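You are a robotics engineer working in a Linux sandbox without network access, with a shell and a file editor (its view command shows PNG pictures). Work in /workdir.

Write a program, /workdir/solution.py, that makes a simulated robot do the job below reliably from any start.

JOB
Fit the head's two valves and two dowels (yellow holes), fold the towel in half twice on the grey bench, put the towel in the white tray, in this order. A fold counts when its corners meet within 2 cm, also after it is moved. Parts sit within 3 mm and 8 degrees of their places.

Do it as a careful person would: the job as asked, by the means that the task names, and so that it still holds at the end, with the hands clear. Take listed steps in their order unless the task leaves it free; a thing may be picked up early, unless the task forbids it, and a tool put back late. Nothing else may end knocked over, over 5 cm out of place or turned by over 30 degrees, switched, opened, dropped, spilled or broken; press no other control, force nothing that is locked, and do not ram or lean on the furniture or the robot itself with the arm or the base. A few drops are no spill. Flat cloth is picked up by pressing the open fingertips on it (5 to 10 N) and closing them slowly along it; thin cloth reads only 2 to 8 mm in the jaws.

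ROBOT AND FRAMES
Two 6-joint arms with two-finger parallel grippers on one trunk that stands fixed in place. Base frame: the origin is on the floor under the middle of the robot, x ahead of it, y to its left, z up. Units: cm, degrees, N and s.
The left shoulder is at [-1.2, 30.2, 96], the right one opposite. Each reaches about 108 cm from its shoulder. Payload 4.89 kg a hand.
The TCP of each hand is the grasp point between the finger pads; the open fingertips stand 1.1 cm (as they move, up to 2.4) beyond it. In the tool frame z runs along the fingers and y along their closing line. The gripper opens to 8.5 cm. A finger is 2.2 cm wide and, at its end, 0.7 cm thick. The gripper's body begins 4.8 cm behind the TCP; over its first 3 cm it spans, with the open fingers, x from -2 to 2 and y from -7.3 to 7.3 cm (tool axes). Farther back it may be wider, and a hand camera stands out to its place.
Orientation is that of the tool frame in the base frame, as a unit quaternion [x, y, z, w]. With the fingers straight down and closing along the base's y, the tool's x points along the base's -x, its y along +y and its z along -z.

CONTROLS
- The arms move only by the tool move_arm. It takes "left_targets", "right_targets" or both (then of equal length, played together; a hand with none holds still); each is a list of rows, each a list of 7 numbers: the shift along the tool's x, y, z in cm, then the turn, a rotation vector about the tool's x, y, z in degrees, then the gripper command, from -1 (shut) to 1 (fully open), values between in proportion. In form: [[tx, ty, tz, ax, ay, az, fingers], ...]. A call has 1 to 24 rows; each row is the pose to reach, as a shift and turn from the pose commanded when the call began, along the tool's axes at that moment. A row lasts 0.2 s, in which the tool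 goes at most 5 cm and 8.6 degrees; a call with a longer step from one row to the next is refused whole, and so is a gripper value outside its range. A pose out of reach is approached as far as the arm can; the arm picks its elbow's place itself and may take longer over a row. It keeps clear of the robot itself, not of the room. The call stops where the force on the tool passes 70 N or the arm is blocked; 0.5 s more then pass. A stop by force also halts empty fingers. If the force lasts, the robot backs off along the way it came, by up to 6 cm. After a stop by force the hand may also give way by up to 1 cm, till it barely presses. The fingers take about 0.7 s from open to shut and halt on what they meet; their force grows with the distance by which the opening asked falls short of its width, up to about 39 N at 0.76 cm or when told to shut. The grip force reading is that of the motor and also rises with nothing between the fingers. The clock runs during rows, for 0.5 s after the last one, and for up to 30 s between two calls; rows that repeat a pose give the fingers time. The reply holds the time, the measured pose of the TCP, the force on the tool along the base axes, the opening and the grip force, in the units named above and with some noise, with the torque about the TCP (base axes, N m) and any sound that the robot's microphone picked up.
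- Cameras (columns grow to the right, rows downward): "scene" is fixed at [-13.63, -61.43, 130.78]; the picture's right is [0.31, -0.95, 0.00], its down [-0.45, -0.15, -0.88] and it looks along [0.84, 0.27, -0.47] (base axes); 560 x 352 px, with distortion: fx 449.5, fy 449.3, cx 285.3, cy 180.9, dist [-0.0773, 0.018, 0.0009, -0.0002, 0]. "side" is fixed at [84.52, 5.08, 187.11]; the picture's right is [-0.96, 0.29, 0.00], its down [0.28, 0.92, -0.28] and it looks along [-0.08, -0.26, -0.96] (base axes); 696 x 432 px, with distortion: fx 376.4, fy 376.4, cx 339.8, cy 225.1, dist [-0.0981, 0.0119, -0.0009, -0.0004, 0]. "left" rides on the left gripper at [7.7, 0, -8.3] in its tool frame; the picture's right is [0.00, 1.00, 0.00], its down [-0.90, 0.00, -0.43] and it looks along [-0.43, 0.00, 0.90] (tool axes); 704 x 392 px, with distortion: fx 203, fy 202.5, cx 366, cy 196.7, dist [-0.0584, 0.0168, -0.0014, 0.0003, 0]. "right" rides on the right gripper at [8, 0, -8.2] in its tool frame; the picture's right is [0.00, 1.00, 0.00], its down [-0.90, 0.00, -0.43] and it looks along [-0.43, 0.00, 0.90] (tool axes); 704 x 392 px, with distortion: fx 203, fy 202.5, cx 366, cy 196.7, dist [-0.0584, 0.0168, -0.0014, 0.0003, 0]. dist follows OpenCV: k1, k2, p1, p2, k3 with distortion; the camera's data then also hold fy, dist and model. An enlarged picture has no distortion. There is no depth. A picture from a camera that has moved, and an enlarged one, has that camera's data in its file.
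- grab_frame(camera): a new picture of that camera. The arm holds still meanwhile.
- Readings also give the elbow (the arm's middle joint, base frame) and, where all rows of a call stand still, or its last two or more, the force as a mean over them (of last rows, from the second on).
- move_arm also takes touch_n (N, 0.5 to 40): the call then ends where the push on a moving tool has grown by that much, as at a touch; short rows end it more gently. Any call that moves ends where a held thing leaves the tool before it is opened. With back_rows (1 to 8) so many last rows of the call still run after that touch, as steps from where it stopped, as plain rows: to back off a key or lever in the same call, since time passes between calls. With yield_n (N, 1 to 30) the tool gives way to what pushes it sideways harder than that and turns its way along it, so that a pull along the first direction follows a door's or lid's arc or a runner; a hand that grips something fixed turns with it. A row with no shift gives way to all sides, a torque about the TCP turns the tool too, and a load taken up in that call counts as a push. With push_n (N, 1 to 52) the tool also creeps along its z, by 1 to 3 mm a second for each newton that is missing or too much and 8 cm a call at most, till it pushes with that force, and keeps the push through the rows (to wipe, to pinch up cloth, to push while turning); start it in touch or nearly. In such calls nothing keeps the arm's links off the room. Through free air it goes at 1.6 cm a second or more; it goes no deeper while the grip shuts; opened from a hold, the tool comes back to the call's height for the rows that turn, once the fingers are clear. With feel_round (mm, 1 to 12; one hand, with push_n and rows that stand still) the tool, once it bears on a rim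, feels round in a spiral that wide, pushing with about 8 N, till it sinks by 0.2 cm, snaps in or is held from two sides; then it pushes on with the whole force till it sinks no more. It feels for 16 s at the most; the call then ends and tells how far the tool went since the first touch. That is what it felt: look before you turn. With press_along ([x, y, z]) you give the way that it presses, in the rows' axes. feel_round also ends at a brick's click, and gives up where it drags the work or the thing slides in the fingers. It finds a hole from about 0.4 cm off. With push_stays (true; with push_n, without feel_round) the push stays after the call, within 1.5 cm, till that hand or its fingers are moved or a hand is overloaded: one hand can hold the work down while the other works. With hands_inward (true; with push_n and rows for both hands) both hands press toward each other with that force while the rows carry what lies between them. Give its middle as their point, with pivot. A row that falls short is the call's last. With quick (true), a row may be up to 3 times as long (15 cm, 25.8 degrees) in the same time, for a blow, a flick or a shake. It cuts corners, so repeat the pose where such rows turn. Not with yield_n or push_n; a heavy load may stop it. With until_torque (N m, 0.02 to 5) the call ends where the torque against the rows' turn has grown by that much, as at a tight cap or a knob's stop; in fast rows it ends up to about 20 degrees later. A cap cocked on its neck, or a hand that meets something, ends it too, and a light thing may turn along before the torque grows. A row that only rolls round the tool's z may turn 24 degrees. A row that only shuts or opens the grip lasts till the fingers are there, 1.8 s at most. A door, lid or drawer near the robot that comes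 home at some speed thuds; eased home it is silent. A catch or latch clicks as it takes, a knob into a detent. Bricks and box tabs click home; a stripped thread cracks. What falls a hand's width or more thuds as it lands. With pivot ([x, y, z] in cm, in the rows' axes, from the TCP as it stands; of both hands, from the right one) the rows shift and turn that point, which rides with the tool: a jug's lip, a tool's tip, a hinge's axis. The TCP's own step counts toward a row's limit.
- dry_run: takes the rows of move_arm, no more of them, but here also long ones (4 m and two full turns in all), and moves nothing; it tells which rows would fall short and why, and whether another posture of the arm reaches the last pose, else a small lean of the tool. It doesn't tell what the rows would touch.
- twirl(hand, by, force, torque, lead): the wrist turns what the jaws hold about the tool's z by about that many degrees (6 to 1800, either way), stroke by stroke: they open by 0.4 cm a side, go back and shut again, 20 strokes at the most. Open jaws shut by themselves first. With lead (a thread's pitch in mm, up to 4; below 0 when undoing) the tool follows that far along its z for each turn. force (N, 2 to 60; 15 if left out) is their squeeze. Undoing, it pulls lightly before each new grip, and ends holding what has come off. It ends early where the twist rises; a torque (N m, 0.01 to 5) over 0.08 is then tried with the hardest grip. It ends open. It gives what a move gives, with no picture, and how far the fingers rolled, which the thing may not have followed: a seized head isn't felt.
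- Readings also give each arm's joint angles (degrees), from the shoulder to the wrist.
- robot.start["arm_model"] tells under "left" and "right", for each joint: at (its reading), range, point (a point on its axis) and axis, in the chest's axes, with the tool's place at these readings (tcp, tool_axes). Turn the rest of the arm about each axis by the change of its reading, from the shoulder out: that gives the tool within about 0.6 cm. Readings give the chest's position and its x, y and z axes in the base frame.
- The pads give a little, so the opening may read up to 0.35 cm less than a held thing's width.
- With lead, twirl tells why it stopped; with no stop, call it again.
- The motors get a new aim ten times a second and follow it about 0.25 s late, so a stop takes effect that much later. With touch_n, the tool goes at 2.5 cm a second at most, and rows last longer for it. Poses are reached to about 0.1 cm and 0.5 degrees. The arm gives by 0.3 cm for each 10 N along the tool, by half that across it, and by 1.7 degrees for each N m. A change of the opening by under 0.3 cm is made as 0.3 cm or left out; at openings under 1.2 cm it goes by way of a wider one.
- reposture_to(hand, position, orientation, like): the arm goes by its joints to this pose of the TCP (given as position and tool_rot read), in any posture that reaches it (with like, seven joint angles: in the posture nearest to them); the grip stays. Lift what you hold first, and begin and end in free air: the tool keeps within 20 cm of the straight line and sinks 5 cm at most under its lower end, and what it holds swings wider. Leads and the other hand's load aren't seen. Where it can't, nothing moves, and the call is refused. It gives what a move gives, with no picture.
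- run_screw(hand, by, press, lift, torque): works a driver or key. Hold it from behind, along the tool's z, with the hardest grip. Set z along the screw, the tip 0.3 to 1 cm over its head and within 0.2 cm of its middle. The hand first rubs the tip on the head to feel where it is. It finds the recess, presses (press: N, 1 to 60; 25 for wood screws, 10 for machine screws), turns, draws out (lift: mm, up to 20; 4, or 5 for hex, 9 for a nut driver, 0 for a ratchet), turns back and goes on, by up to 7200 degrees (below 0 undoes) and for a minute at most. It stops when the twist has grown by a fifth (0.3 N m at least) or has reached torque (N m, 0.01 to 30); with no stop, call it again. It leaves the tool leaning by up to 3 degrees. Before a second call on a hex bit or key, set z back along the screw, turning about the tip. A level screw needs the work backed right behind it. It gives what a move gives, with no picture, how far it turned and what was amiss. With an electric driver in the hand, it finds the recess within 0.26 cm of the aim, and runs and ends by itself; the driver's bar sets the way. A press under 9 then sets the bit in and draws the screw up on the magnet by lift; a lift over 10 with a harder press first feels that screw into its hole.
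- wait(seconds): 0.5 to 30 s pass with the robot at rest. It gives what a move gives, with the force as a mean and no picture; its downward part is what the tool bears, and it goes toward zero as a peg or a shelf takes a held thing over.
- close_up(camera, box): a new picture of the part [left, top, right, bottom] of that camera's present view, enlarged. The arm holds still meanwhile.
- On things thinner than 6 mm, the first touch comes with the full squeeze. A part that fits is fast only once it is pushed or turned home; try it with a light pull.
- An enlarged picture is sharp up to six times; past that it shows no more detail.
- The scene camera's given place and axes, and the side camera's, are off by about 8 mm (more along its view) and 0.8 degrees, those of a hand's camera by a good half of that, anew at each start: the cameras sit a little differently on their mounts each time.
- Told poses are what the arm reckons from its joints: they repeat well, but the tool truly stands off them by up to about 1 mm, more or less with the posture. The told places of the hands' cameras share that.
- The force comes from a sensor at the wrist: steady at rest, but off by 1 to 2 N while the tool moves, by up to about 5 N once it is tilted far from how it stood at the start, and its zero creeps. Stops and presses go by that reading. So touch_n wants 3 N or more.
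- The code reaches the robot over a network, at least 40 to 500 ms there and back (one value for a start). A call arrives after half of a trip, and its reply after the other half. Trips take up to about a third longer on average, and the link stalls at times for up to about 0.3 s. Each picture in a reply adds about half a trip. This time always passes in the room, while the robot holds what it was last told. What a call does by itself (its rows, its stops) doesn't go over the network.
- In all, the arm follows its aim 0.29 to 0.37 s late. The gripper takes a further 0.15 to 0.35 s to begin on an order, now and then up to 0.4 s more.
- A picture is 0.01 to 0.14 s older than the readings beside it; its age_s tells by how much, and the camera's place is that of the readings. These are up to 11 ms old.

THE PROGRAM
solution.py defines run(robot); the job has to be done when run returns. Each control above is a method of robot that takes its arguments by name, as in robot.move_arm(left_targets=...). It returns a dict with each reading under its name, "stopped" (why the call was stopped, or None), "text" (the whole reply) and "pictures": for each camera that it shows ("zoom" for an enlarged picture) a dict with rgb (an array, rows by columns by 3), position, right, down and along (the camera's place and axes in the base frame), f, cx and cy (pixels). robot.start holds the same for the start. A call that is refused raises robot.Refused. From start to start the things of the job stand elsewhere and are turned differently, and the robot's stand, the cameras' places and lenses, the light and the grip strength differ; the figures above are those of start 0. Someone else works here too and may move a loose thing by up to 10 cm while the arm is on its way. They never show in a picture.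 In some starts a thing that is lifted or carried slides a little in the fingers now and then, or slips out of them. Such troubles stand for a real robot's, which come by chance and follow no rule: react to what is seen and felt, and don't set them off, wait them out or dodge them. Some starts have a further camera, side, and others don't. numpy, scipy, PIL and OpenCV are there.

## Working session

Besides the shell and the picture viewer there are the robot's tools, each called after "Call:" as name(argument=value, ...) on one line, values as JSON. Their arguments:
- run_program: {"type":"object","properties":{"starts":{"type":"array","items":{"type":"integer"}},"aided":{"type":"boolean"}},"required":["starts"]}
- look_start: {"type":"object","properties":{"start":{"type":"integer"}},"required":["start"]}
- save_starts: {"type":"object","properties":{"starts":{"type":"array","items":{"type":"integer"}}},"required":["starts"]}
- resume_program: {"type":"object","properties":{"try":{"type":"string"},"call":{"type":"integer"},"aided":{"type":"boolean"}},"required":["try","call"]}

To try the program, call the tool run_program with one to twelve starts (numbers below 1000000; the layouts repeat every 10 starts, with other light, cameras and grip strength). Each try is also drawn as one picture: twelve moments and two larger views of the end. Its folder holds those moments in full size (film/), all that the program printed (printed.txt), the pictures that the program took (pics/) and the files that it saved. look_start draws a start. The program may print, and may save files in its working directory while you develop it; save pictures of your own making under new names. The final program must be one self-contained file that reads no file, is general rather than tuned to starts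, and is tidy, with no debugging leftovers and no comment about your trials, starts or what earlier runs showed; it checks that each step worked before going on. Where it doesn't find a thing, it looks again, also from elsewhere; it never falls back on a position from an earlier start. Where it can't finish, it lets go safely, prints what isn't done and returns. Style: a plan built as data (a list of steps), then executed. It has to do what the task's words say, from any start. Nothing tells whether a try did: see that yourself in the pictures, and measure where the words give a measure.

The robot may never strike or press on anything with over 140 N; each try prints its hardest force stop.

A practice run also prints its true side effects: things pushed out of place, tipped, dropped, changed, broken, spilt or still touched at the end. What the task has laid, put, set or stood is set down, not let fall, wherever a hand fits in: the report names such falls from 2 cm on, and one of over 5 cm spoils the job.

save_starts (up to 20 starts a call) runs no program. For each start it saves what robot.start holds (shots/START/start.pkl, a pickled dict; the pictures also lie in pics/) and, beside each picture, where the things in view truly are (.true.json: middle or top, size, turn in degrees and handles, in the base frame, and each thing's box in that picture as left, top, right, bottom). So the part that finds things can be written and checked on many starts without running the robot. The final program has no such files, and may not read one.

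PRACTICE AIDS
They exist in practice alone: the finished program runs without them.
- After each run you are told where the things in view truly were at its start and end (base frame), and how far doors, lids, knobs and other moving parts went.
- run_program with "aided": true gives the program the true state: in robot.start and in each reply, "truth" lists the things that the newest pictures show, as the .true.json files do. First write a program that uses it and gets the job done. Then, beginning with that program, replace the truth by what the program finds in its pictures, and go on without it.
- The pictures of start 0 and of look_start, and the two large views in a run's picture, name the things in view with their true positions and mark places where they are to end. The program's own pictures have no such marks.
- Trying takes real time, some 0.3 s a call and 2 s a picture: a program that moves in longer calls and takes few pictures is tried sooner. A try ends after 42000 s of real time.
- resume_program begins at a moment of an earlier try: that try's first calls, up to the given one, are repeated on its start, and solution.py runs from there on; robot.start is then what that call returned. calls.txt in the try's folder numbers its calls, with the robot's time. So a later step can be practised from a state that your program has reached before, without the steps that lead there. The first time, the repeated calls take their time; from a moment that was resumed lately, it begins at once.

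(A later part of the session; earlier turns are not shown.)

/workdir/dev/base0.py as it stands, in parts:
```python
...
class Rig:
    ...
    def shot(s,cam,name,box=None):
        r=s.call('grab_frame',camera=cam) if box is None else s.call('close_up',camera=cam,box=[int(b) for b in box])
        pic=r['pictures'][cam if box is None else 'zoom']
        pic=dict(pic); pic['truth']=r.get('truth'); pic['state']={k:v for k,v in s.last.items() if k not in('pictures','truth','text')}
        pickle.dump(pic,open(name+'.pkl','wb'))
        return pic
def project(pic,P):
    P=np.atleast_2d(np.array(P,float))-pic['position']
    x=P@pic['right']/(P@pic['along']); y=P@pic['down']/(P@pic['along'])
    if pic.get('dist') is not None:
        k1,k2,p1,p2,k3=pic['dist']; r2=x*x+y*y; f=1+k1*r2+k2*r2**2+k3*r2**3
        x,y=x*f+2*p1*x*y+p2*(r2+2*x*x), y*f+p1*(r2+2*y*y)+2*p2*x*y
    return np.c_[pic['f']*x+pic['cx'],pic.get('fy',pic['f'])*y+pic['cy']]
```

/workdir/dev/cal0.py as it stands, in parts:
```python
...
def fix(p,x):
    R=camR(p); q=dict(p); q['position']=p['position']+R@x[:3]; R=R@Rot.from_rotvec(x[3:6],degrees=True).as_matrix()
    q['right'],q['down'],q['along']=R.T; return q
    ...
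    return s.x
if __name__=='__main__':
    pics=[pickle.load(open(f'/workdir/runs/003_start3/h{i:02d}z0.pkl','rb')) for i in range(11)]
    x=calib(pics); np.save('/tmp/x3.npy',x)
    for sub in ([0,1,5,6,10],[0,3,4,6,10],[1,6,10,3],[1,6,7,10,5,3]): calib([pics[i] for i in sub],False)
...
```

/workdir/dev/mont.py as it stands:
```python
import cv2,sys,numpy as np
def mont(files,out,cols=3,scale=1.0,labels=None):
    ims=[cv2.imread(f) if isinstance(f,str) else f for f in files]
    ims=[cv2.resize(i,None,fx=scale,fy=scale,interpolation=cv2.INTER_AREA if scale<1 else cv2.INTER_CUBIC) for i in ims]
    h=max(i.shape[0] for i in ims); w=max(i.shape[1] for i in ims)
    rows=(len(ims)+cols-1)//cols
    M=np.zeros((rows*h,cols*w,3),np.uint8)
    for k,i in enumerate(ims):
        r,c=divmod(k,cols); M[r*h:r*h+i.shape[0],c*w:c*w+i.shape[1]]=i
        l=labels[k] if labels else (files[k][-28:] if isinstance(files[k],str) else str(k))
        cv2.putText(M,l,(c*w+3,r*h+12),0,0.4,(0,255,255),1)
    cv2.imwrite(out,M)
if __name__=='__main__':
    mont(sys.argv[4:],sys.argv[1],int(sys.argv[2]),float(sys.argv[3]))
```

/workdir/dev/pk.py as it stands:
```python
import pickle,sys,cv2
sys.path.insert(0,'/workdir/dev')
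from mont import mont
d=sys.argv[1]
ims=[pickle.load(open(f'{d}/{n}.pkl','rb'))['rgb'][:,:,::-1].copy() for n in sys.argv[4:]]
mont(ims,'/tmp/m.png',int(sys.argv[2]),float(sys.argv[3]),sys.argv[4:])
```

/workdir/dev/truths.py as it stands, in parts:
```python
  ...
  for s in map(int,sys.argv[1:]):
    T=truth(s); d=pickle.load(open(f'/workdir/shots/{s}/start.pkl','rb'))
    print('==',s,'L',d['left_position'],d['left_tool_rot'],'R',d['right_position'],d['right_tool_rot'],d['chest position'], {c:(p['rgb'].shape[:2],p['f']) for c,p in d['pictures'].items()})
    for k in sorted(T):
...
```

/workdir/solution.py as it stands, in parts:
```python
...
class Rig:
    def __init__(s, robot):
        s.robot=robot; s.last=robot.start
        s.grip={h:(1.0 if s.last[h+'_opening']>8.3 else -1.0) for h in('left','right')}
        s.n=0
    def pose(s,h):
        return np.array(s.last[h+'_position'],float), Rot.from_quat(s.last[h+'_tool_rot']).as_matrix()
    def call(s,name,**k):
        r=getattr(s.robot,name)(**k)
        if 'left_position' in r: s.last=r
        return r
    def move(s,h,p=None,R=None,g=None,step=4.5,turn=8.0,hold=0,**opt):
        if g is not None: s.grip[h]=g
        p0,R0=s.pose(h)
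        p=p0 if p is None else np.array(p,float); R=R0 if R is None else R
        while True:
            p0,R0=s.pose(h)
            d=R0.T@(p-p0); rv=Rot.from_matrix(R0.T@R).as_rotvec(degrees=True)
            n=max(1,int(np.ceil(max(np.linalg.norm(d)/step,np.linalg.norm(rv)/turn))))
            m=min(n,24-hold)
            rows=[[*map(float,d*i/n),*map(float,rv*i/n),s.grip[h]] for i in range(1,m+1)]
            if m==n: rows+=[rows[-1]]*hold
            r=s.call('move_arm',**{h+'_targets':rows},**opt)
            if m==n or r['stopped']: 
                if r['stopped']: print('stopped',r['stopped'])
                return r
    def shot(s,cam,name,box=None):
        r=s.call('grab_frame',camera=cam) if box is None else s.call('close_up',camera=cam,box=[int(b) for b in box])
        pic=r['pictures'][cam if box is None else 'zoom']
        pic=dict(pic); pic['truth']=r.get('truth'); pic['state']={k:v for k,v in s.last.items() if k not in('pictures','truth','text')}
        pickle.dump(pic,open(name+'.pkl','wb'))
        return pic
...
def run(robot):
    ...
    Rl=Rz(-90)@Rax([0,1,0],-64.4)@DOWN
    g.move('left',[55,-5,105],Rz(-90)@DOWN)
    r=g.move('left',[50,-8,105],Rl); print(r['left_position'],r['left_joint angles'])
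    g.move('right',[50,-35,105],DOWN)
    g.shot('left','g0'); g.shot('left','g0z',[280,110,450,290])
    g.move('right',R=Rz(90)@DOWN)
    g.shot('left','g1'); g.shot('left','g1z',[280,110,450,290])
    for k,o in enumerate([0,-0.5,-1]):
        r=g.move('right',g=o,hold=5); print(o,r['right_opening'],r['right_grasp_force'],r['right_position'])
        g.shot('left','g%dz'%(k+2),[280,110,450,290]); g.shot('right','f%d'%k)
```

View /tmp/m.png

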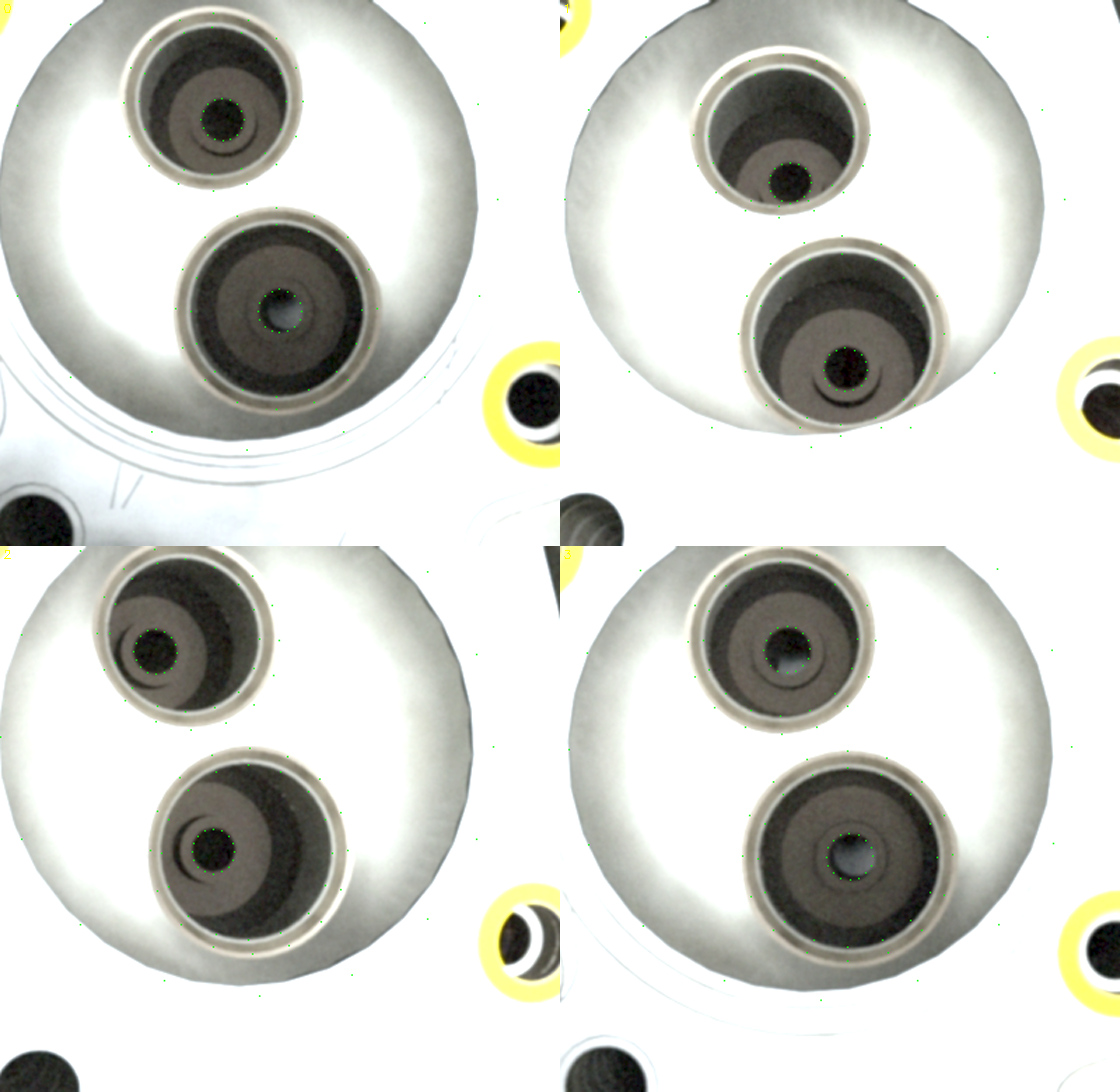

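```bash
cd /workdir/dev; cat > room0.py <<'E'
from cal0 import *
from mont import mont
x=np.load('/tmp/x3.npy')
def ortho(p,z,x0,x1,y0,y1,s):
    Y,X=np.meshgrid(np.arange(y0,y1,1/s),np.arange(x0,x1,1/s))
    P=np.c_[X.ravel(),Y.ravel(),np.full(X.size,z)]
    uv=project(p,P).astype(np.float32).reshape(*X.shape,2)
    im=cv2.remap(p['rgb'][:,:,::-1],uv[...,0],uv[...,1],cv2.INTER_CUBIC)
    for k in range(x0,x1,5):
        cv2.putText(im,str(k),(0,(k-x0)*s+4),0,0.35,(0,255,255))
        for j in range(y0,y1,5): cv2.circle(im,((j-y0)*s,(k-x0)*s),1,(0,0,255))
    for j in range(y0,y1,5): cv2.putText(im,str(j),((j-y0)*s-8,22),0,0.35,(0,255,255))
    return im
def draw(p,segs):
    im=cv2.resize(p['rgb'][:,:,::-1],None,fx=1.0,fy=1.0)
    for a,b,c in segs:
        P=np.linspace(a,b,40); P=P[(P-p['position'])@p['along']>0.55*np.linalg.norm(P-p['position'],axis=1)]
        for u in project(p,P) if len(P) else []: cv2.circle(im,(int(u[0]),int(u[1])),0,c)
    return im
if __name__=='__main__':
    p=fix(pickle.load(open('/workdir/runs/003_start3/ov.pkl','rb')),x)
    a=ortho(p,73,45,115,-85,30,12)
    yw,xw,ys=-77,111,20
    segs=[([xw,yw,0],[xw,yw,200],(0,0,255)),([0,yw,0],[xw,yw,0],(0,0,255)),([70,ys,0],[70,ys,180],(0,255,0)),([109,ys,0],[109,ys,180],(0,255,0))]
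    ims=[draw(p,segs),draw(pickle.load(open('/workdir/runs/003_start3/g0.pkl','rb')),segs)]
    for s,c in((0,'scene'),(5,'scene'),(7,'scene'),(0,'left')):
        ims.append(draw(pickle.load(open(f'/workdir/shots/{s}/start.pkl','rb'))['pictures'][c],segs))
    mont(ims,'/tmp/m.png',2,1); cv2.imwrite('/tmp/a.png',a)
E
python3 room0.py
```

```text
(no output)
```

View /tmp/a.png

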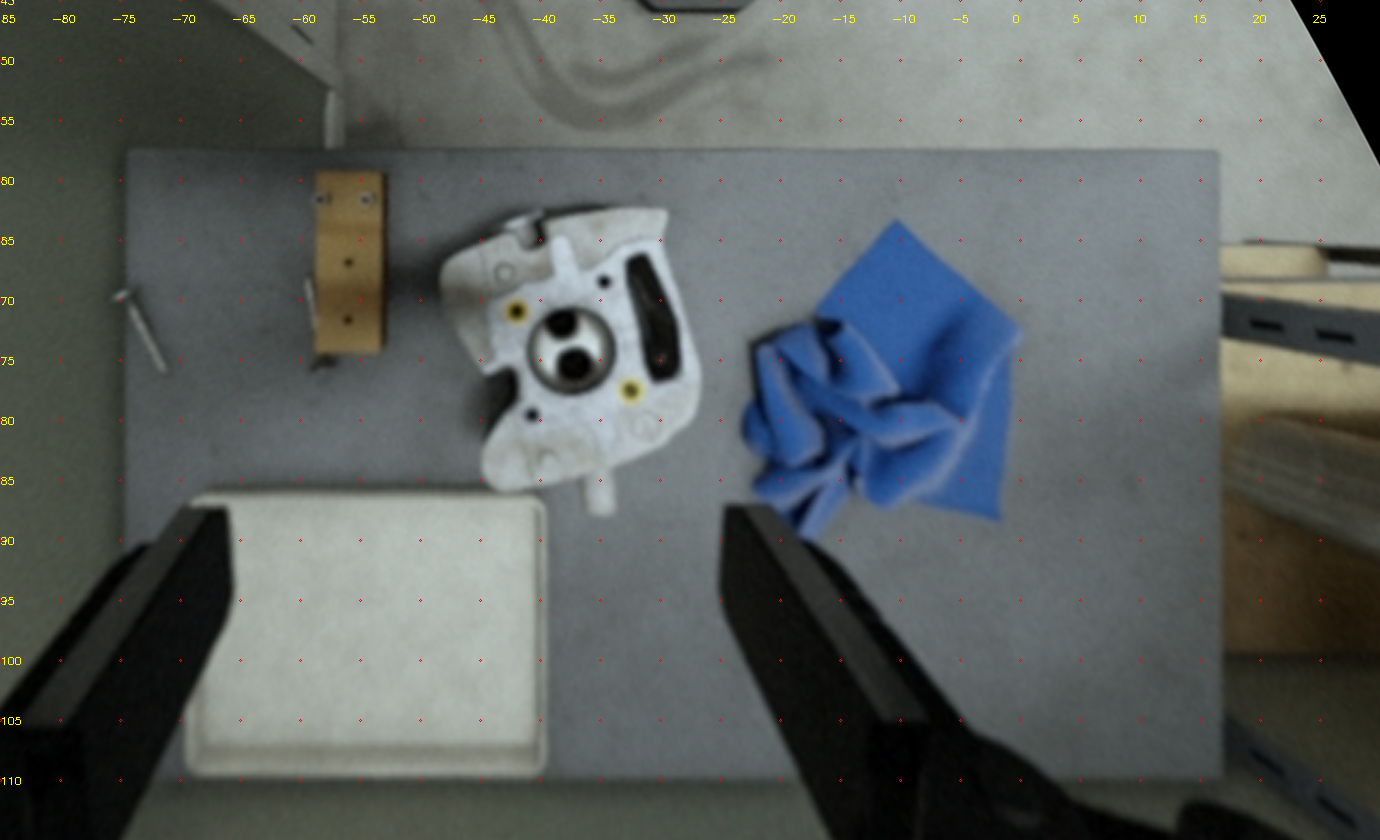

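View /tmp/m.png

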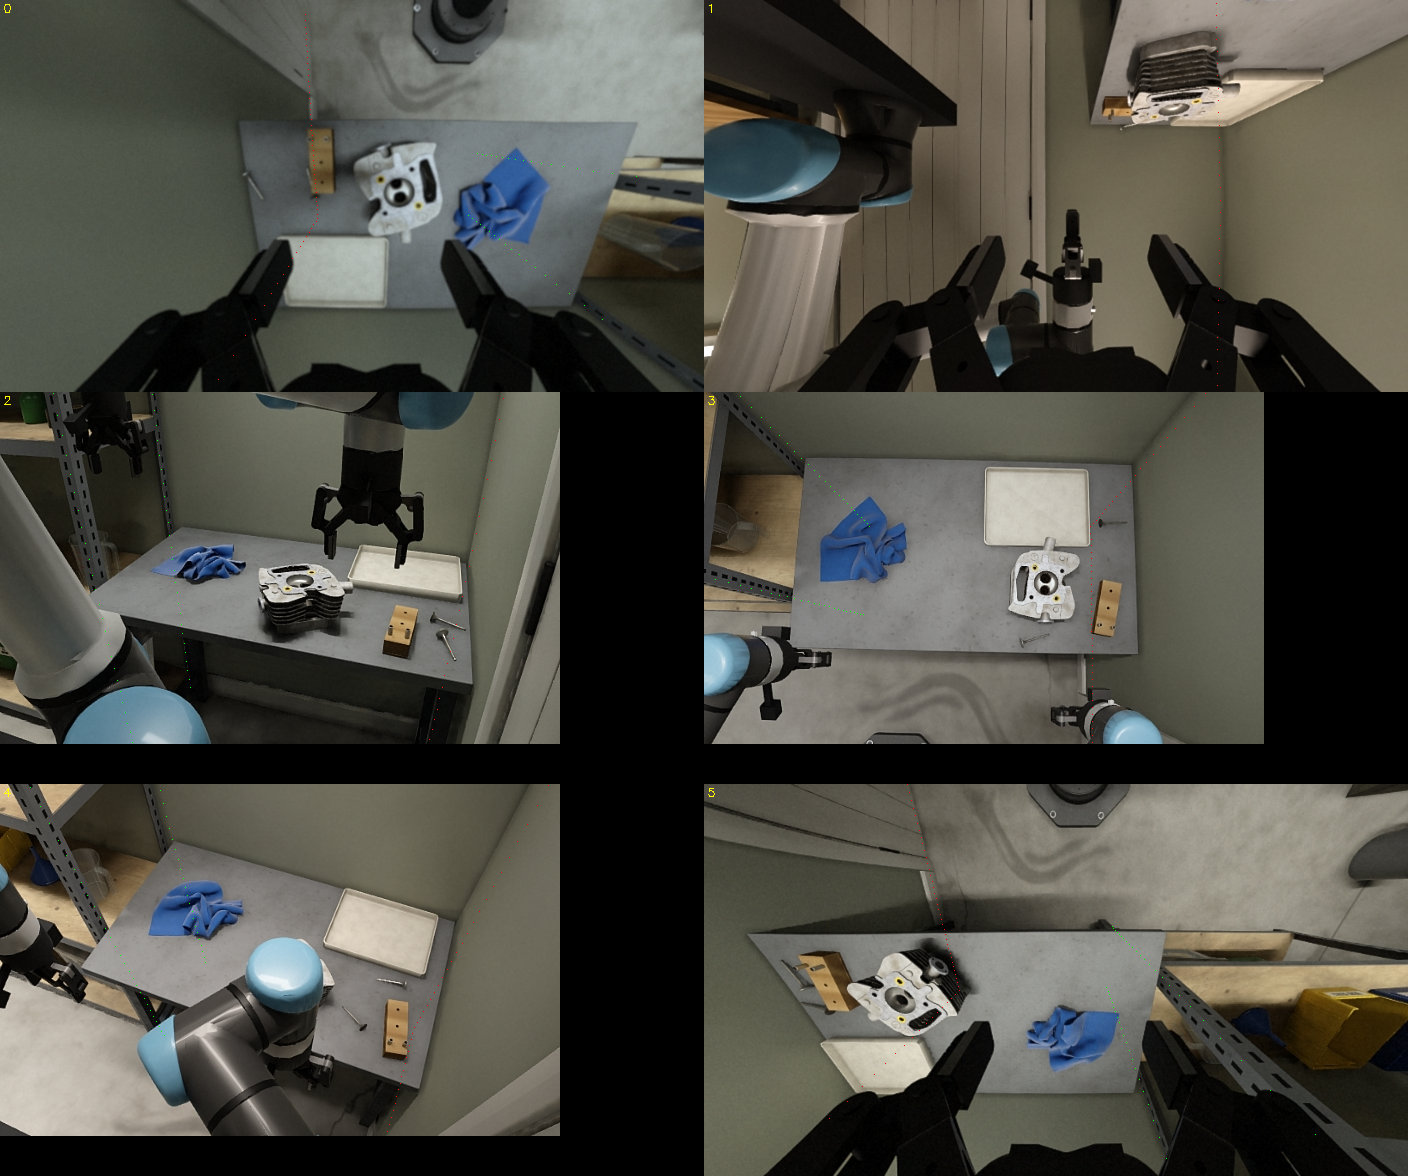

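```bash
cd /workdir; mkdir -p src
cat > src/10_geometry.py <<'E'
"""Fits two valves and two dowels into a cylinder head, folds a towel twice and lays it in a tray.

Units are cm, degrees and N. A pose is [x, y, z, lean_x, lean_y, yaw]: the place of the shut
fingertips, how far the fingers point from straight down toward +x and +y, and their roll.
"""
import itertools

import cv2
import numpy as np
from scipy import ndimage
from scipy.optimize import least_squares, minimize
from scipy.spatial.transform import Rotation

# ---------------------------------------------------------------- geometry

LEFT, RIGHT = "left", "right"
UP = np.array([0.0, 0.0, 1.0])
FINGERS_DOWN = np.diag([-1.0, 1.0, -1.0])
TIP = 2.4
FULL_OPENING = 8.53


class Setback(Exception):
    """A step did not work out."""


def unit(v):
    v = np.asarray(v, float)
    return v / max(np.linalg.norm(v), 1e-9)


def length(v):
    return float(np.linalg.norm(v))


def cross(a, b):
    return np.array([a[1] * b[2] - a[2] * b[1], a[2] * b[0] - a[0] * b[2], a[0] * b[1] - a[1] * b[0]])


def wrap(angle):
    return (angle + 180.0) % 360.0 - 180.0


def bearing(v):
    return float(np.degrees(np.arctan2(v[1], v[0])))


def heading(angle):
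    return np.array([np.cos(np.radians(angle)), np.sin(np.radians(angle)), 0.0])


def turn(rotation_vector):
    return cv2.Rodrigues(np.radians(np.asarray(rotation_vector, float)))[0]


def turn_of(matrix):
    return Rotation.from_matrix(matrix).as_rotvec(degrees=True)


def at_height(points, z):
    points = np.asarray(points, float)[..., :2]
    return np.concatenate([points, np.full(points.shape[:-1] + (1,), float(z))], axis=-1)


def make_pose(place, lean=(0.0, 0.0), yaw=0.0):
    return np.array([*place, *lean[:2], yaw], float)


def shifted(pose, shift):
    return np.r_[pose[:3] + shift, pose[3:]]


def axes_of(pose):
    return turn([pose[4], -pose[3], 0.0]) @ turn([0.0, 0.0, pose[5]]) @ FINGERS_DOWN


def pose_from(place, axes):
    along = axes[:, 2]
    lean = unit(along[:2]) * np.degrees(np.arctan2(length(along[:2]), -along[2]))
    upright = turn([-lean[1], lean[0], 0.0]) @ axes
    return make_pose(place, lean, bearing(-upright[:, 0]))


def between(start, end, step, angle):
    """The poses after start up to end, at most step cm and angle degrees apart."""
    change = end - start
    count = max(length(change[:3]) / step, 1.1 * length(change[3:]) / angle, 1.0)
    return np.linspace(start, end, int(np.ceil(count)) + 1)[1:]


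def tip_retreat(opening):
    """How far the fingertips stand behind their shut place at this opening."""
    return 5.7 - np.sqrt(5.7 ** 2 - (opening / 2 - 0.6) ** 2)


E
cat > src/20_arm.py <<'E'
# ---------------------------------------------------------------- arms and clearance

class Box:
    """An upright box that the arms keep clear of."""

    def __init__(self, middle, size, yaw=0.0):
        self.middle, self.half = np.asarray(middle, float), np.asarray(size, float) / 2
        self.axes = turn([0.0, 0.0, yaw])

    @classmethod
    def spanning(cls, low, high):
        return cls(np.add(low, high) / 2, np.subtract(high, low))

    def distance(self, points):
        beyond = np.abs((points - self.middle) @ self.axes) - self.half
        return np.linalg.norm(np.maximum(beyond, 0), axis=-1) + np.minimum(beyond.max(axis=-1), 0)


def hand_spheres(opening):
    """Spheres (x, y, z, radius) that cover the hand, in tool axes from the shut fingertips."""
    end, gap = -tip_retreat(opening), opening / 2
    spheres = [(0, 0, z, 4.6) for z in (-14, -17, -20, -23)] + [(0, 0, -28, 5.8)]
    spheres += [(-4.2, 0, -11.8, 2.6), (-4.2, 0, -13.8, 2.6), (8.2, 0.7, -12.4, 2.8), (8.2, -0.7, -12.4, 2.8)]
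    for side in (-1, 1):
        spheres += [(x, side * (gap + 0.35), end - 0.35, 0.4) for x in (-0.75, 0, 0.75)]
        spheres += [(x, side * (gap + 0.65), end - z, 0.7) for x in (-0.5, 0.5) for z in (1.4, 2.4, 3.4)]
        joint = np.array([0, side * (gap + 1.7), end - 5.2, 1.8])
        knuckle = np.array([0, side * (5.4 + 0.1 * opening), -9.3 - 0.2 * opening, 1.9])
        spheres += [*np.linspace(joint, knuckle, 4), (0, side * 1.5, -9.5, 2.7)]
    return np.array(spheres, float)


class Arm:
    """Kinematics of one arm in its elbow-up, wrist-down posture."""

    def __init__(self, model, chest):
        points, axes = np.array(model["point"]), np.array(model["axis"])
        self.base = points[0] + chest
        self.offset = (points[5] - points[0]) @ axes[1]
        self.forearm_offset = (points[4] - points[0]) @ axes[1]
        self.upper = length(cross(points[3] - points[1], axes[1]))
        self.fore = length(points[4] - points[3])
        self.wrist = abs((points[6] - points[5]) @ axes[5])
        self.hand = abs((np.array(model["tcp"]) - points[5]) @ axes[6]) + TIP

    def solve(self, pose):
        """Spheres that cover the arm's links, the roll of the last joint and the arm's bearing."""
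        axes = axes_of(pose)
        centre = pose[:3] - self.hand * axes[:, 2] - self.base
        radius = length(centre[:2])
        if radius < 25:
            return None
        aim = bearing(centre) - np.degrees(np.arcsin(self.offset / radius))
        out, side = heading(aim), heading(aim + 90)
        link = cross(side, axes[:, 2])
        if length(link) < 0.35:
            return None
        link = unit(link)
        wrist = centre + self.wrist * link - self.offset * side
        span = length(wrist)
        if not 25 < span < self.upper + self.fore - 1.0:
            return None
        along = (self.upper ** 2 - self.fore ** 2 + span ** 2) / (2 * span)
        elbow = along * wrist / span + np.sqrt(self.upper ** 2 - along ** 2) * cross(wrist / span, side)
        if link @ out > 0.5:
            return None
        inward = np.sign(self.offset) * side
        spheres = [(*(p + self.forearm_offset * side), 5.0) for p in np.linspace(elbow, wrist, 8)]
        spheres += [(*(wrist - 1.0 * inward), 5.5), (*(wrist + 7 * inward), 5.0), (*elbow, 8.0)]
        spheres += [(*(centre + k * link), 5.3) for k in (5.0, self.wrist + 1.5)]
        spheres = np.array(spheres) + [*self.base, 0.0]
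        roll = np.degrees(np.arctan2(link @ axes[:, 1], link @ axes[:, 0]))
        return spheres, roll, aim

    def unwound(self, pose):
        """The same pose, with the yaw that lies within the last joint's range."""
        solved = self.solve(pose)
        if solved is None:
            return pose
        near = solved[1] + solved[2]
        return np.r_[pose[:5], near + wrap(pose[5] - near)]

    def spheres(self, pose, opening):
        """Spheres that cover the hand and the arm, or None where the pose is out of reach."""
        solved = self.solve(pose)
        if solved is None or abs(solved[1]) > 168 or abs(pose[5] - solved[1] - solved[2]) > 120:
            return None
        hand = hand_spheres(opening)
        hand[:, :3] = pose[:3] + hand[:, :3] @ axes_of(pose).T
        return np.vstack([hand, solved[0]])

    def clearance(self, pose, opening, obstacles):
        spheres = self.spheres(pose, opening)
        if spheres is None:
            return -100.0
        return min(float((thing.distance(spheres[:, :3]) - spheres[:, 3]).min()) for thing in obstacles)


class Spheres:
    """An obstacle that is made up of spheres."""

    def __init__(self, spheres):
        self.spheres = np.asarray(spheres, float)

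    def distance(self, points):
        apart = np.linalg.norm(points[..., None, :] - self.spheres[:, :3], axis=-1)
        return (apart - self.spheres[:, 3]).min(axis=-1)


E
cat > src/30_view.py <<'E'
# ---------------------------------------------------------------- pictures

class View:
    """A picture with its camera; mount is the camera's shift and turn from its told place."""

    def __init__(self, picture, mount=np.zeros(6), hidden=()):
        self.picture, self.hidden = picture, hidden
        self.rgb = np.asarray(picture["rgb"])
        left, _, right = np.linalg.svd(np.array([picture[k] for k in ("right", "down", "along")]).T)
        self.place = np.asarray(picture["position"]) + left @ right @ mount[:3]
        self.axes = left @ right @ turn(mount[3:])
        self.focal = np.array([picture["f"], picture.get("fy") or picture["f"]])
        self.centre = np.array([picture["cx"], picture["cy"]])
        self.dist = np.zeros(5) if picture.get("dist") is None else np.asarray(picture["dist"], float)

    def project(self, points):
        local = (np.asarray(points, float) - self.place) @ self.axes
        depth = np.maximum(local[..., 2], 1e-3)
        x, y = np.clip(local[..., 0] / depth, -9, 9), np.clip(local[..., 1] / depth, -9, 9)
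        k1, k2, p1, p2, k3 = self.dist
        r2 = x * x + y * y
        radial = 1 + r2 * (k1 + r2 * (k2 + r2 * k3))
        bent = [x * radial + 2 * p1 * x * y + p2 * (r2 + 2 * x * x),
                y * radial + p1 * (r2 + 2 * y * y) + 2 * p2 * x * y]
        return np.stack(bent, axis=-1) * self.focal + self.centre

    def rays(self, pixels):
        plain = (np.asarray(pixels, float).reshape(-1, 1, 2) - self.centre) / self.focal
        plain = cv2.undistortPoints(plain, np.eye(3), self.dist)[:, 0]
        return at_height(plain, 1.0) @ self.axes.T

    def on_level(self, pixels, z):
        rays = self.rays(pixels)
        return self.place + rays * ((z - self.place[2]) / rays[:, 2:])

    def sample(self, image, points):
        """The image's values where the points show; zero outside of it."""
        pixels = self.project(points).astype(np.float32)
        grid = pixels.reshape(-1, pixels.shape[-2], 2)
        values = cv2.remap(image, grid[..., 0], grid[..., 1], cv2.INTER_LINEAR)
        return values.reshape(pixels.shape[:-1] + image.shape[2:])

    def smooth(self, sigma):
        return cv2.GaussianBlur(self.rgb.astype(np.float32), (0, 0), sigma)

    def open_part(self):
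        """An image that is 1 where the robot is not in the way."""
        mask = np.ones(self.rgb.shape[:2], np.float32)
        for corners in self.hidden:
            if ((corners - self.place) @ self.axes[:, 2]).min() > 0.3:
                pixels = np.clip(self.project(corners), -5000, 5000).astype(np.int32)
                cv2.fillConvexPoly(mask, cv2.convexHull(pixels), 0.0)
        return mask


class Chart:
    """A level grid of places, rows along x and columns along y, with scale cells per cm."""

    def __init__(self, low, high, scale):
        self.low, self.scale = np.asarray(low[:2], float), scale
        xs, ys = (np.arange(low[k], high[k], 1 / scale) for k in (0, 1))
        self.places = np.stack(np.meshgrid(xs, ys, indexing="ij"), axis=-1)

    def draw(self, view, image, z):
        return view.sample(image, at_height(self.places, z))

    def place(self, cells):
        """The places of cells that are given as (column, row)."""
        return self.low + np.asarray(cells, float)[..., ::-1] / self.scale

    def cell(self, places):
        return ((np.asarray(places, float)[..., :2] - self.low) * self.scale)[..., ::-1]


E
cat > src/40_rig.py <<'E'
# ---------------------------------------------------------------- the robot

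def finger_outlines(opening):
    """Corner sets, in tool axes from the shut fingertips, of what a hand's camera sees of it."""
    end, gap = -tip_retreat(opening), opening / 2
    parts = [list(itertools.product((-2.2, 2.2), (-4.2, 4.2), (-7.0, -9.5)))]
    for side in (-1, 1):
        pad = [(gap - 0.15, end + 0.2), (gap + 0.9, end + 0.2), (gap + 1.5, end - 0.6),
               (gap + 1.6, end - 4.2), (gap - 0.15, end - 4.2)]
        links = [(gap - 0.2, end - 3.7), (gap + 3.3, end - 4.2), (7.3, -9.0), (0.8, -9.0)]
        parts.append([(x, side * y, z) for x in (-1.3, 1.3) for y, z in pad])
        parts.append([(x, side * y, z) for x in (-2.1, 2.1) for y, z in links])
    return [np.array(part, float) for part in parts]


class Rig:
    """The robot's controls in terms of poses in the base frame."""

    def __init__(self, robot):
        self.robot, self.state = robot, robot.start
        chest = np.array(robot.start["chest position"], float)
        self.arms = {hand: Arm(robot.start["arm_model"][hand], chest) for hand in (LEFT, RIGHT)}
        self.asked = {hand: self.opening(hand) for hand in self.arms}
        self.mounts = {hand: np.zeros(6) for hand in self.arms}
        self.obstacles = {}

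    def call(self, control, **arguments):
        reply = getattr(self.robot, control)(**arguments)
        if "left_position" in reply and "right_position" in reply:
            self.state = reply
        return reply

    def tool(self, hand):
        axes = Rotation.from_quat(self.state[hand + "_tool_rot"]).as_matrix()
        return np.array(self.state[hand + "_position"], float), axes

    def pose(self, hand):
        tcp, axes = self.tool(hand)
        return self.arms[hand].unwound(pose_from(tcp + TIP * axes[:, 2], axes))

    def opening(self, hand):
        return float(self.state[hand + "_opening"])

    def force(self, hand):
        return np.array(self.state[hand + "_contact_force"], float)

    def row(self, hand, pose, opening):
        tcp, axes = self.tool(hand)
        goal = axes_of(pose)
        shift = axes.T @ (pose[:3] - TIP * goal[:, 2] - tcp)
        fingers = np.clip(2 * opening / FULL_OPENING - 1, -1, 1)
        return [round(float(v), 4) for v in (*shift, *turn_of(axes.T @ goal), fingers)]

    def play(self, paths, openings=None, **options):
        """Runs through one pose a row, for one hand or both. Tells why it stopped early, or None."""
        count = len(next(iter(paths.values())))
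        calls = -(-count // 22)
        for part in np.array_split(np.arange(count), calls):
            targets = {}
            for hand, path in paths.items():
                widths = (openings or {}).get(hand, [self.asked[hand]] * count)
                targets[hand + "_targets"] = [self.row(hand, path[k], widths[k]) for k in part]
                self.asked[hand] = widths[part[-1]]
            stopped = self.call("move_arm", **targets, **options)["stopped"]
            if stopped:
                return stopped
        return None

    def move(self, hand, *poses, step=4.0, angle=8.0, opening=None, **options):
        """Goes straight from pose to pose."""
        if opening is not None:
            self.asked[hand] = opening
        stations = [self.pose(hand)] + [self.arms[hand].unwound(pose) for pose in poses]
        path = np.vstack([between(a, b, step, angle) for a, b in zip(stations, stations[1:])])
        return self.play({hand: path}, **options)

    def move_both(self, goals, step=3.0, angle=8.0, **options):
        """Takes the hands through their lists of poses in step with each other."""
        paths = {hand: [self.pose(hand)] for hand in goals}
        for poses in zip(*goals.values()):
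            ends = {hand: self.arms[hand].unwound(pose) for hand, pose in zip(goals, poses)}
            count = max(len(between(paths[hand][-1], ends[hand], step, angle)) for hand in goals)
            for hand, path in paths.items():
                path.extend(np.linspace(path[-1], ends[hand], count + 1)[1:])
        return self.play({hand: path[1:] for hand, path in paths.items()}, **options)

    def shift(self, hand, by, **options):
        return self.move(hand, shifted(self.pose(hand), np.asarray(by, float)), **options)

    def grip(self, hand, opening, rows=1, **options):
        """Sets the opening in so many even steps and tells what it then reads."""
        widths = [*np.linspace(self.opening(hand), opening, rows + 1)[1:], opening]
        self.play({hand: [self.pose(hand)] * len(widths)}, {hand: widths}, **options)
        return self.opening(hand)

    def stand(self, hand, rows, **options):
        return self.play({hand: [self.pose(hand)] * rows}, **options)

    def surroundings(self, hand, without=()):
        """All that this hand and its arm keep clear of, the other arm included."""
        things = [thing for name, thing in self.obstacles.items() if name not in without]
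        other = LEFT if hand == RIGHT else RIGHT
        spheres = self.arms[other].spheres(self.pose(other), self.opening(other))
        if spheres is not None and other not in without:
            things.append(Spheres(spheres + [0, 0, 0, 0.5]))
        return things

    def clearance(self, hand, pose, opening, without=()):
        arm = self.arms[hand]
        return arm.clearance(arm.unwound(pose), opening, self.surroundings(hand, without))

    def route(self, hand, goal, opening):
        """The shortest of some simple ways to the goal that keeps clear of everything."""
        arm, things = self.arms[hand], self.surroundings(hand)
        start, goal = self.pose(hand), arm.unwound(goal)
        margins = [min(arm.clearance(pose, opening, things) - 0.2, 2.0) for pose in (start, goal)]
        if margins[1] < -0.2:
            raise Setback(f"the {hand} hand has no room at {np.round(goal[:3])}")

        def is_clear(a, b):
            for pose in between(a, b, 2.0, 6.0):
                needed = min(2.0, *(margin + 0.1 * length(pose[:3] - end[:3])
                                    for margin, end in zip(margins, (start, goal))))
                if arm.clearance(pose, opening, things) < needed:
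                    return False
            return True

        def withdrawn(pose, rise, inward):
            hub = np.array([55.0, arm.base[1] if hand == RIGHT else 5.0, pose[2]])
            return shifted(pose, rise * UP + inward * (hub - pose[:3]))

        ways = [[goal]]
        for rise, inward in itertools.product((0, 5, 12, 22), (0.0, 0.25, 0.6, 1.0)):
            first, last = withdrawn(start, rise, inward), withdrawn(goal, rise, inward)
            ways += [[first, goal], [last, goal], [(first + last) / 2, goal], [first, last, goal]]
            ways.append([withdrawn(start, rise, 0), first, last, withdrawn(goal, rise, 0), goal])
        ways.sort(key=lambda way: sum(length(b[:3] - a[:3]) + 1 for a, b in zip([start] + way, way)))
        for way in ways:
            if all(is_clear(a, b) for a, b in zip([start] + way, way)):
                return way
        raise Setback(f"the {hand} hand has no clear way to {np.round(goal[:3])}")

    def travel(self, hand, goal, opening=None, **options):
        """Goes to a pose through free air."""
        widest = max(self.opening(hand), opening or 0.0)
        stopped = self.move(hand, *self.route(hand, goal, widest), opening=opening, **options)
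        if stopped or length(self.pose(hand)[:3] - goal[:3]) > 1.0:
            raise Setback(f"the {hand} hand did not arrive ({stopped or 'out of reach'})")

    def view(self, camera, picture):
        hidden = []
        cube = np.array(list(itertools.product((-0.85, 0.85), repeat=3)))
        for hand, arm in self.arms.items():
            pose, opening = self.pose(hand), self.opening(hand)
            spheres = arm.spheres(pose, opening)
            if hand == camera:
                hidden += [pose[:3] + part @ axes_of(pose).T for part in finger_outlines(opening)]
            elif spheres is not None:
                hidden += [sphere[:3] + sphere[3] * cube for sphere in spheres]
        return View(picture, self.mounts.get(camera, np.zeros(6)), hidden)

    def look(self, camera):
        return self.view(camera, self.call("grab_frame", camera=camera)["pictures"][camera])

    def lens(self, hand, pose):
        """The view, without a new picture, that a hand's camera has at a pose."""
        start, picture = self.robot.start, dict(self.robot.start["pictures"][hand])
        axes = axes_of(pose)
        change = axes @ Rotation.from_quat(start[hand + "_tool_rot"]).as_matrix().T
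        offset = np.subtract(picture["position"], start[hand + "_position"])
        picture.update({k: change @ picture[k] for k in ("right", "down", "along")})
        picture["position"] = pose[:3] - TIP * axes[:, 2] + change @ offset
        return View(picture, self.mounts[hand])

    def zoom(self, hand, place, radius):
        """An enlarged picture of what lies within the radius of a place."""
        lens = self.lens(hand, self.pose(hand))
        pixels = lens.project(place + radius * np.vstack([lens.axes.T, -lens.axes.T]))
        size = np.array(lens.rgb.shape[1::-1])
        low = np.clip(pixels.min(axis=0), 0, size - 40)
        high = np.clip(pixels.max(axis=0), low + 40, size)
        reply = self.call("close_up", camera=hand, box=[int(v) for v in (*low, *high)])
        return self.view(hand, reply["pictures"]["zoom"])

    def facing(self, hand, place, distance, lean, yaw, off_axis=(0.0, 0.0)):
        """The pose at which a hand's camera has the place at this distance and off its axis."""
        lens = self.lens(hand, make_pose((0, 0, 0), lean, yaw))
        return make_pose(place - lens.place - distance * lens.axes @ unit([*off_axis, 1.0]), lean, yaw)


E
cat > dev/dbg.py <<'E'
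# ---- development hooks
import pickle, time
ARM_MODEL=%s
def P(*a): print(*[np.round(x,2).tolist() if isinstance(x,(np.ndarray,float,np.floating)) else x for x in a],flush=True)
def tru(rig,name):
    return [t for t in (rig.truth or []) if t['name']==name]
_call=Rig.call
def _c(self,control,**k):
    r=_call(self,control,**k)
    if r.get('truth'): self.truth=r['truth']
    self.ncall=getattr(self,'ncall',0)+1
    known=('stopped','text','truth','pictures','time_s','chest position','chest axes')
    extra={a:b for a,b in r.items() if a not in known and not a.startswith(('left_','right_')) and 'joints allow' not in a}
    if control=='move_arm' and (extra or r['stopped']): print('   [%%d]'%%self.ncall,r['stopped'],extra,flush=True)
    return r
Rig.call=_c; Rig.truth=None
_view=Rig.view
def _v(self,camera,picture):
    v=_view(self,camera,picture)
    p={a:b for a,b in picture.items() if a!='rgb'}
    pickle.dump(dict(picture=p,mount=self.mounts.get(camera,np.zeros(6)),hidden=v.hidden,truth=self.truth,camera=camera,poses={h:self.pose(h) for h in self.arms},openings={h:self.opening(h) for h in self.arms}),open('v%%03d.pkl'%%self.ncall,'wb'))
    return v
Rig.view=_v
E
python3 - <<'E'
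import pickle
d=pickle.load(open('/workdir/shots/0/start.pkl','rb'))
s=open('/workdir/dev/dbg.py').read()%repr(d['arm_model'])
open('/workdir/dev/dbg.py','w').write(s)
E
cat > dev/lib.py <<'E'
import glob,pickle,sys,os
for f in sorted(glob.glob('/workdir/src/*.py')): exec(compile(open(f).read(),f,'exec'))
from mont import mont
np.set_printoptions(precision=2,suppress=True,linewidth=160)
class Fake:
    def __init__(s,n): s.start=pickle.load(open(f'/workdir/shots/{n}/start.pkl','rb'))
def load(run,n,mount=None):
    run=glob.glob(f'/workdir/runs/{run}*')[0] if not os.path.isdir(str(run)) else run
    d=pickle.load(open(f'{run}/v{n:03d}.pkl','rb'))
    f=glob.glob(f'{run}/pics/{n:03d}_*.png')[0]
    d['picture']['rgb']=cv2.imread(f)[:,:,::-1].copy()
    v=View(d['picture'],d['mount'] if mount is None else mount,d['hidden']); v.d=d
    return v
def bgr(v): return np.ascontiguousarray(v.rgb[:,:,::-1])
E
cd dev; python3 - <<'E'
from lib import *
import time
for s in (0,3,7):
    rig=Rig(Fake(s))
    for h in (LEFT,RIGHT):
        a=rig.arms[h]; p=rig.pose(h); sp,roll,aim=a.solve(p)
        print(h,p,sp[0],rig.state[h+'_elbow'],roll,aim,rig.state[h+'_joint angles'])
print(a.__dict__)
for n in ('h03','h06','h07','h10','g0'):
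    st=pickle.load(open(f'/workdir/runs/003_start3/{n}.pkl','rb'))['state']; rig.state=st
    h=LEFT if n=='g0' else RIGHT
    p=rig.pose(h); sp,roll,aim=rig.arms[h].solve(p); print(p,sp[0],st[h+'_elbow'],round(roll,1),round(aim,1),st[h+'_joint angles'])
t=time.time()
for i in range(200): rig.clearance(h,p,3)
print((time.time()-t)/200)
E
```

```text
left [ 55.88  -4.01 105.93   0.     0.11   0.  ] [ 20.52  32.36 134.76   5.  ] [20.51, 32.39, 134.8] 31.343800263021507 -31.34374935471604 [31.3, 24.2, 0.0, 69.1, 93.2, 90.1, 31.3]
right [ 42.93 -53.97 100.95   0.     0.     0.  ] [ -2.72 -34.25 136.86   5.  ] [-2.71, -34.2, 136.91] 38.164688668965454 -38.164688668965454 [-38.2, -15.9, 0.0, 119.7, 103.8, 90.0, -38.1]
left [ 55.76  -5.82 101.41   0.     0.    -0.  ] [ 21.59  31.17 134.03   5.  ] [21.59, 31.21, 134.0] 32.662198898982375 -32.66219889898238 [32.7, 26.5, 0.0, 72.4, 98.9, 90.0, 32.7]
right [ 40.34 -53.42 103.71   0.11  -0.11  -0.11] [ -5.25 -31.63 135.66   5.  ] [-5.21, -31.6, 135.68] 39.992208160494094 -40.106779977725566 [-40.1, -21.1, 0.0, 118.9, 98.0, 90.0, -40.0]
left [ 38.39  -6.23 105.36   0.11   0.11   0.11] [ 11.23  36.2  137.79   5.  ] [11.2, 36.2, 137.8] 42.97205880301447 -42.857475615745 [42.9, 10.5, 0.0, 88.0, 98.6, 90.1, 42.9]
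right [ 38.36 -47.48 105.79   0.     0.     0.  ] [ -9.6  -30.74 133.9    5.  ] [-9.6, -30.7, 133.9] 33.727480657513574 -33.72748065751357 [-33.7, -26.9, 0.0, 119.1, 92.2, 90.0, -33.7]
{'base': array([  6.01, -42.  ,  96.01]), 'offset': np.float64(13.404474000000002), 'forearm_offset': np.float64(0.6988920000000005), 'upper': 42.4957650394811, 'fore': 39.20719321757169, 'wrist': np.float64(10.001936), 'hand': np.float64(26.604443999999997)}
[ 75.21 -39.74  88.75 -25.56  16.94   4.16] [ 37.58 -48.74 123.66   5.  ] [37.59, -48.7, 123.61] 20.1 -13.3 [-13.3, 49.5, 0.0, 51.0, 71.4, 79.9, -20.1]
[ 73.13 -36.5   89.36  -5.25 -14.09  70.3 ] [ 29.35 -41.79 131.53   5.  ] [29.29, -41.8, 131.48] 70.9 -1.2 [-1.2, 33.3, 0.0, 80.1, 108.3, 104.1, -70.8]
[ 72.02 -37.31  89.44   7.64  -6.54 140.33] [ 24.05 -42.96 134.48   5.  ] [24.0, -43.0, 134.52] 146.0 -5.3 [-5.3, 25.1, 0.0, 96.1, 129.5, 95.8, -145.9]
[ 73.04 -38.79  89.41  -3.78   9.39 -70.22] [ 27.37 -45.89 132.55   5.  ] [27.39, -45.89, 132.5] -57.6 -12.2 [-12.2, 30.7, 0.0, 83.3, 108.3, 81.6, 57.7]
[ 49.98 -10.12 103.98  -0.03 -64.12 -89.9 ] [ 18.08  37.39 136.5    5.  ] [18.09, 37.4, 136.5] -53.6 -17.8 [17.8, 17.7, 0.0, 114.4, 164.4, 31.1, -53.5]
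0.0005485427379608155
```

```bash
cd /workdir; cat > dev/common.py <<'E'
def setup(robot):
    if 'arm_model' not in robot.start: robot.start['arm_model']=ARM_MODEL
    for h in (LEFT,RIGHT):
        if h not in robot.start['pictures']:
            robot.start['pictures'][h]=robot.grab_frame(camera=h)['pictures'][h]
    rig=Rig(robot); rig.truth=robot.start.get('truth')
    rig.obstacles=dict(bench=Box.spanning((57.4,-74.5,0),(109.6,16.8,73)),wall=Box.spanning((-50,-100,0),(130,-77,250)),back=Box.spanning((111,-100,0),(130,100,250)),shelf=Box.spanning((68,19,0),(115,120,200)))
    if rig.truth:
        for t in tru(rig,'scraped cylinder head'): rig.obstacles['head']=Box(t['centre'],t['size'],t['yaw'])
    return rig
def towel(rig):
    t=tru(rig,'towel')[0]; P('towel',t['own_corners'],t['lies_open'],t['top_z']); return np.array(t['own_corners'])
def st(rig,h,tag=''):
    s=rig.state; P(tag,rig.ncall,s['time_s'],rig.pose(h),'F',s[h+'_contact_force'],'o',s[h+'_opening'],s[h+'_grasp_force'])
E
cat > dev/e3.py <<'E'
def run(robot):
    t0=time.time()
    rig=setup(robot); C=towel(rig)
    rig.travel(LEFT,make_pose((45,25,100),(0,-40),0))
    c=C[3]; d=unit(at_height(np.array(tru(rig,'towel')[0]['centre'])-c,0))
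    g=make_pose(at_height(c+2.5*d,74),(0,0),wrap(bearing(d)+90))
    rig.travel(RIGHT,shifted(g,5*UP),opening=4)
    rig.zoom(RIGHT,c,8)
    rig.move(RIGHT,g); rig.shift(RIGHT,-2*UP,step=0.2,touch_n=4); st(rig,RIGHT,'touch')
    rig.stand(RIGHT,4,push_n=7); st(rig,RIGHT,'push')
    rig.grip(RIGHT,0,10,push_n=7); st(rig,RIGHT,'shut'); P(time.time()-t0)
    rig.zoom(RIGHT,c,6); towel(rig)
    rig.shift(RIGHT,5*UP,step=1); st(rig,RIGHT,'lift')
    rig.zoom(RIGHT,c+5*UP,6); towel(rig)
    rig.move(RIGHT,make_pose((72,-8,120),(0,0),g[5]),step=3); st(rig,RIGHT,'up'); P(time.time()-t0)
    rig.travel(LEFT,rig.facing(LEFT,np.array([72,-8,98]),40,60*heading(-35),145))
    rig.look(LEFT); towel(rig); rig.look(RIGHT)
    rig.move(RIGHT,make_pose((72,-8,120),(0,0),g[5]-90),step=3)
    rig.look(LEFT); towel(rig); P(time.time()-t0)
    rig.call('wait',seconds=5); P(time.time()-t0); towel(rig)
E
cat src/[0-4]*.py dev/dbg.py dev/common.py dev/e3.py > solution.py
```

```text
(no output)
```

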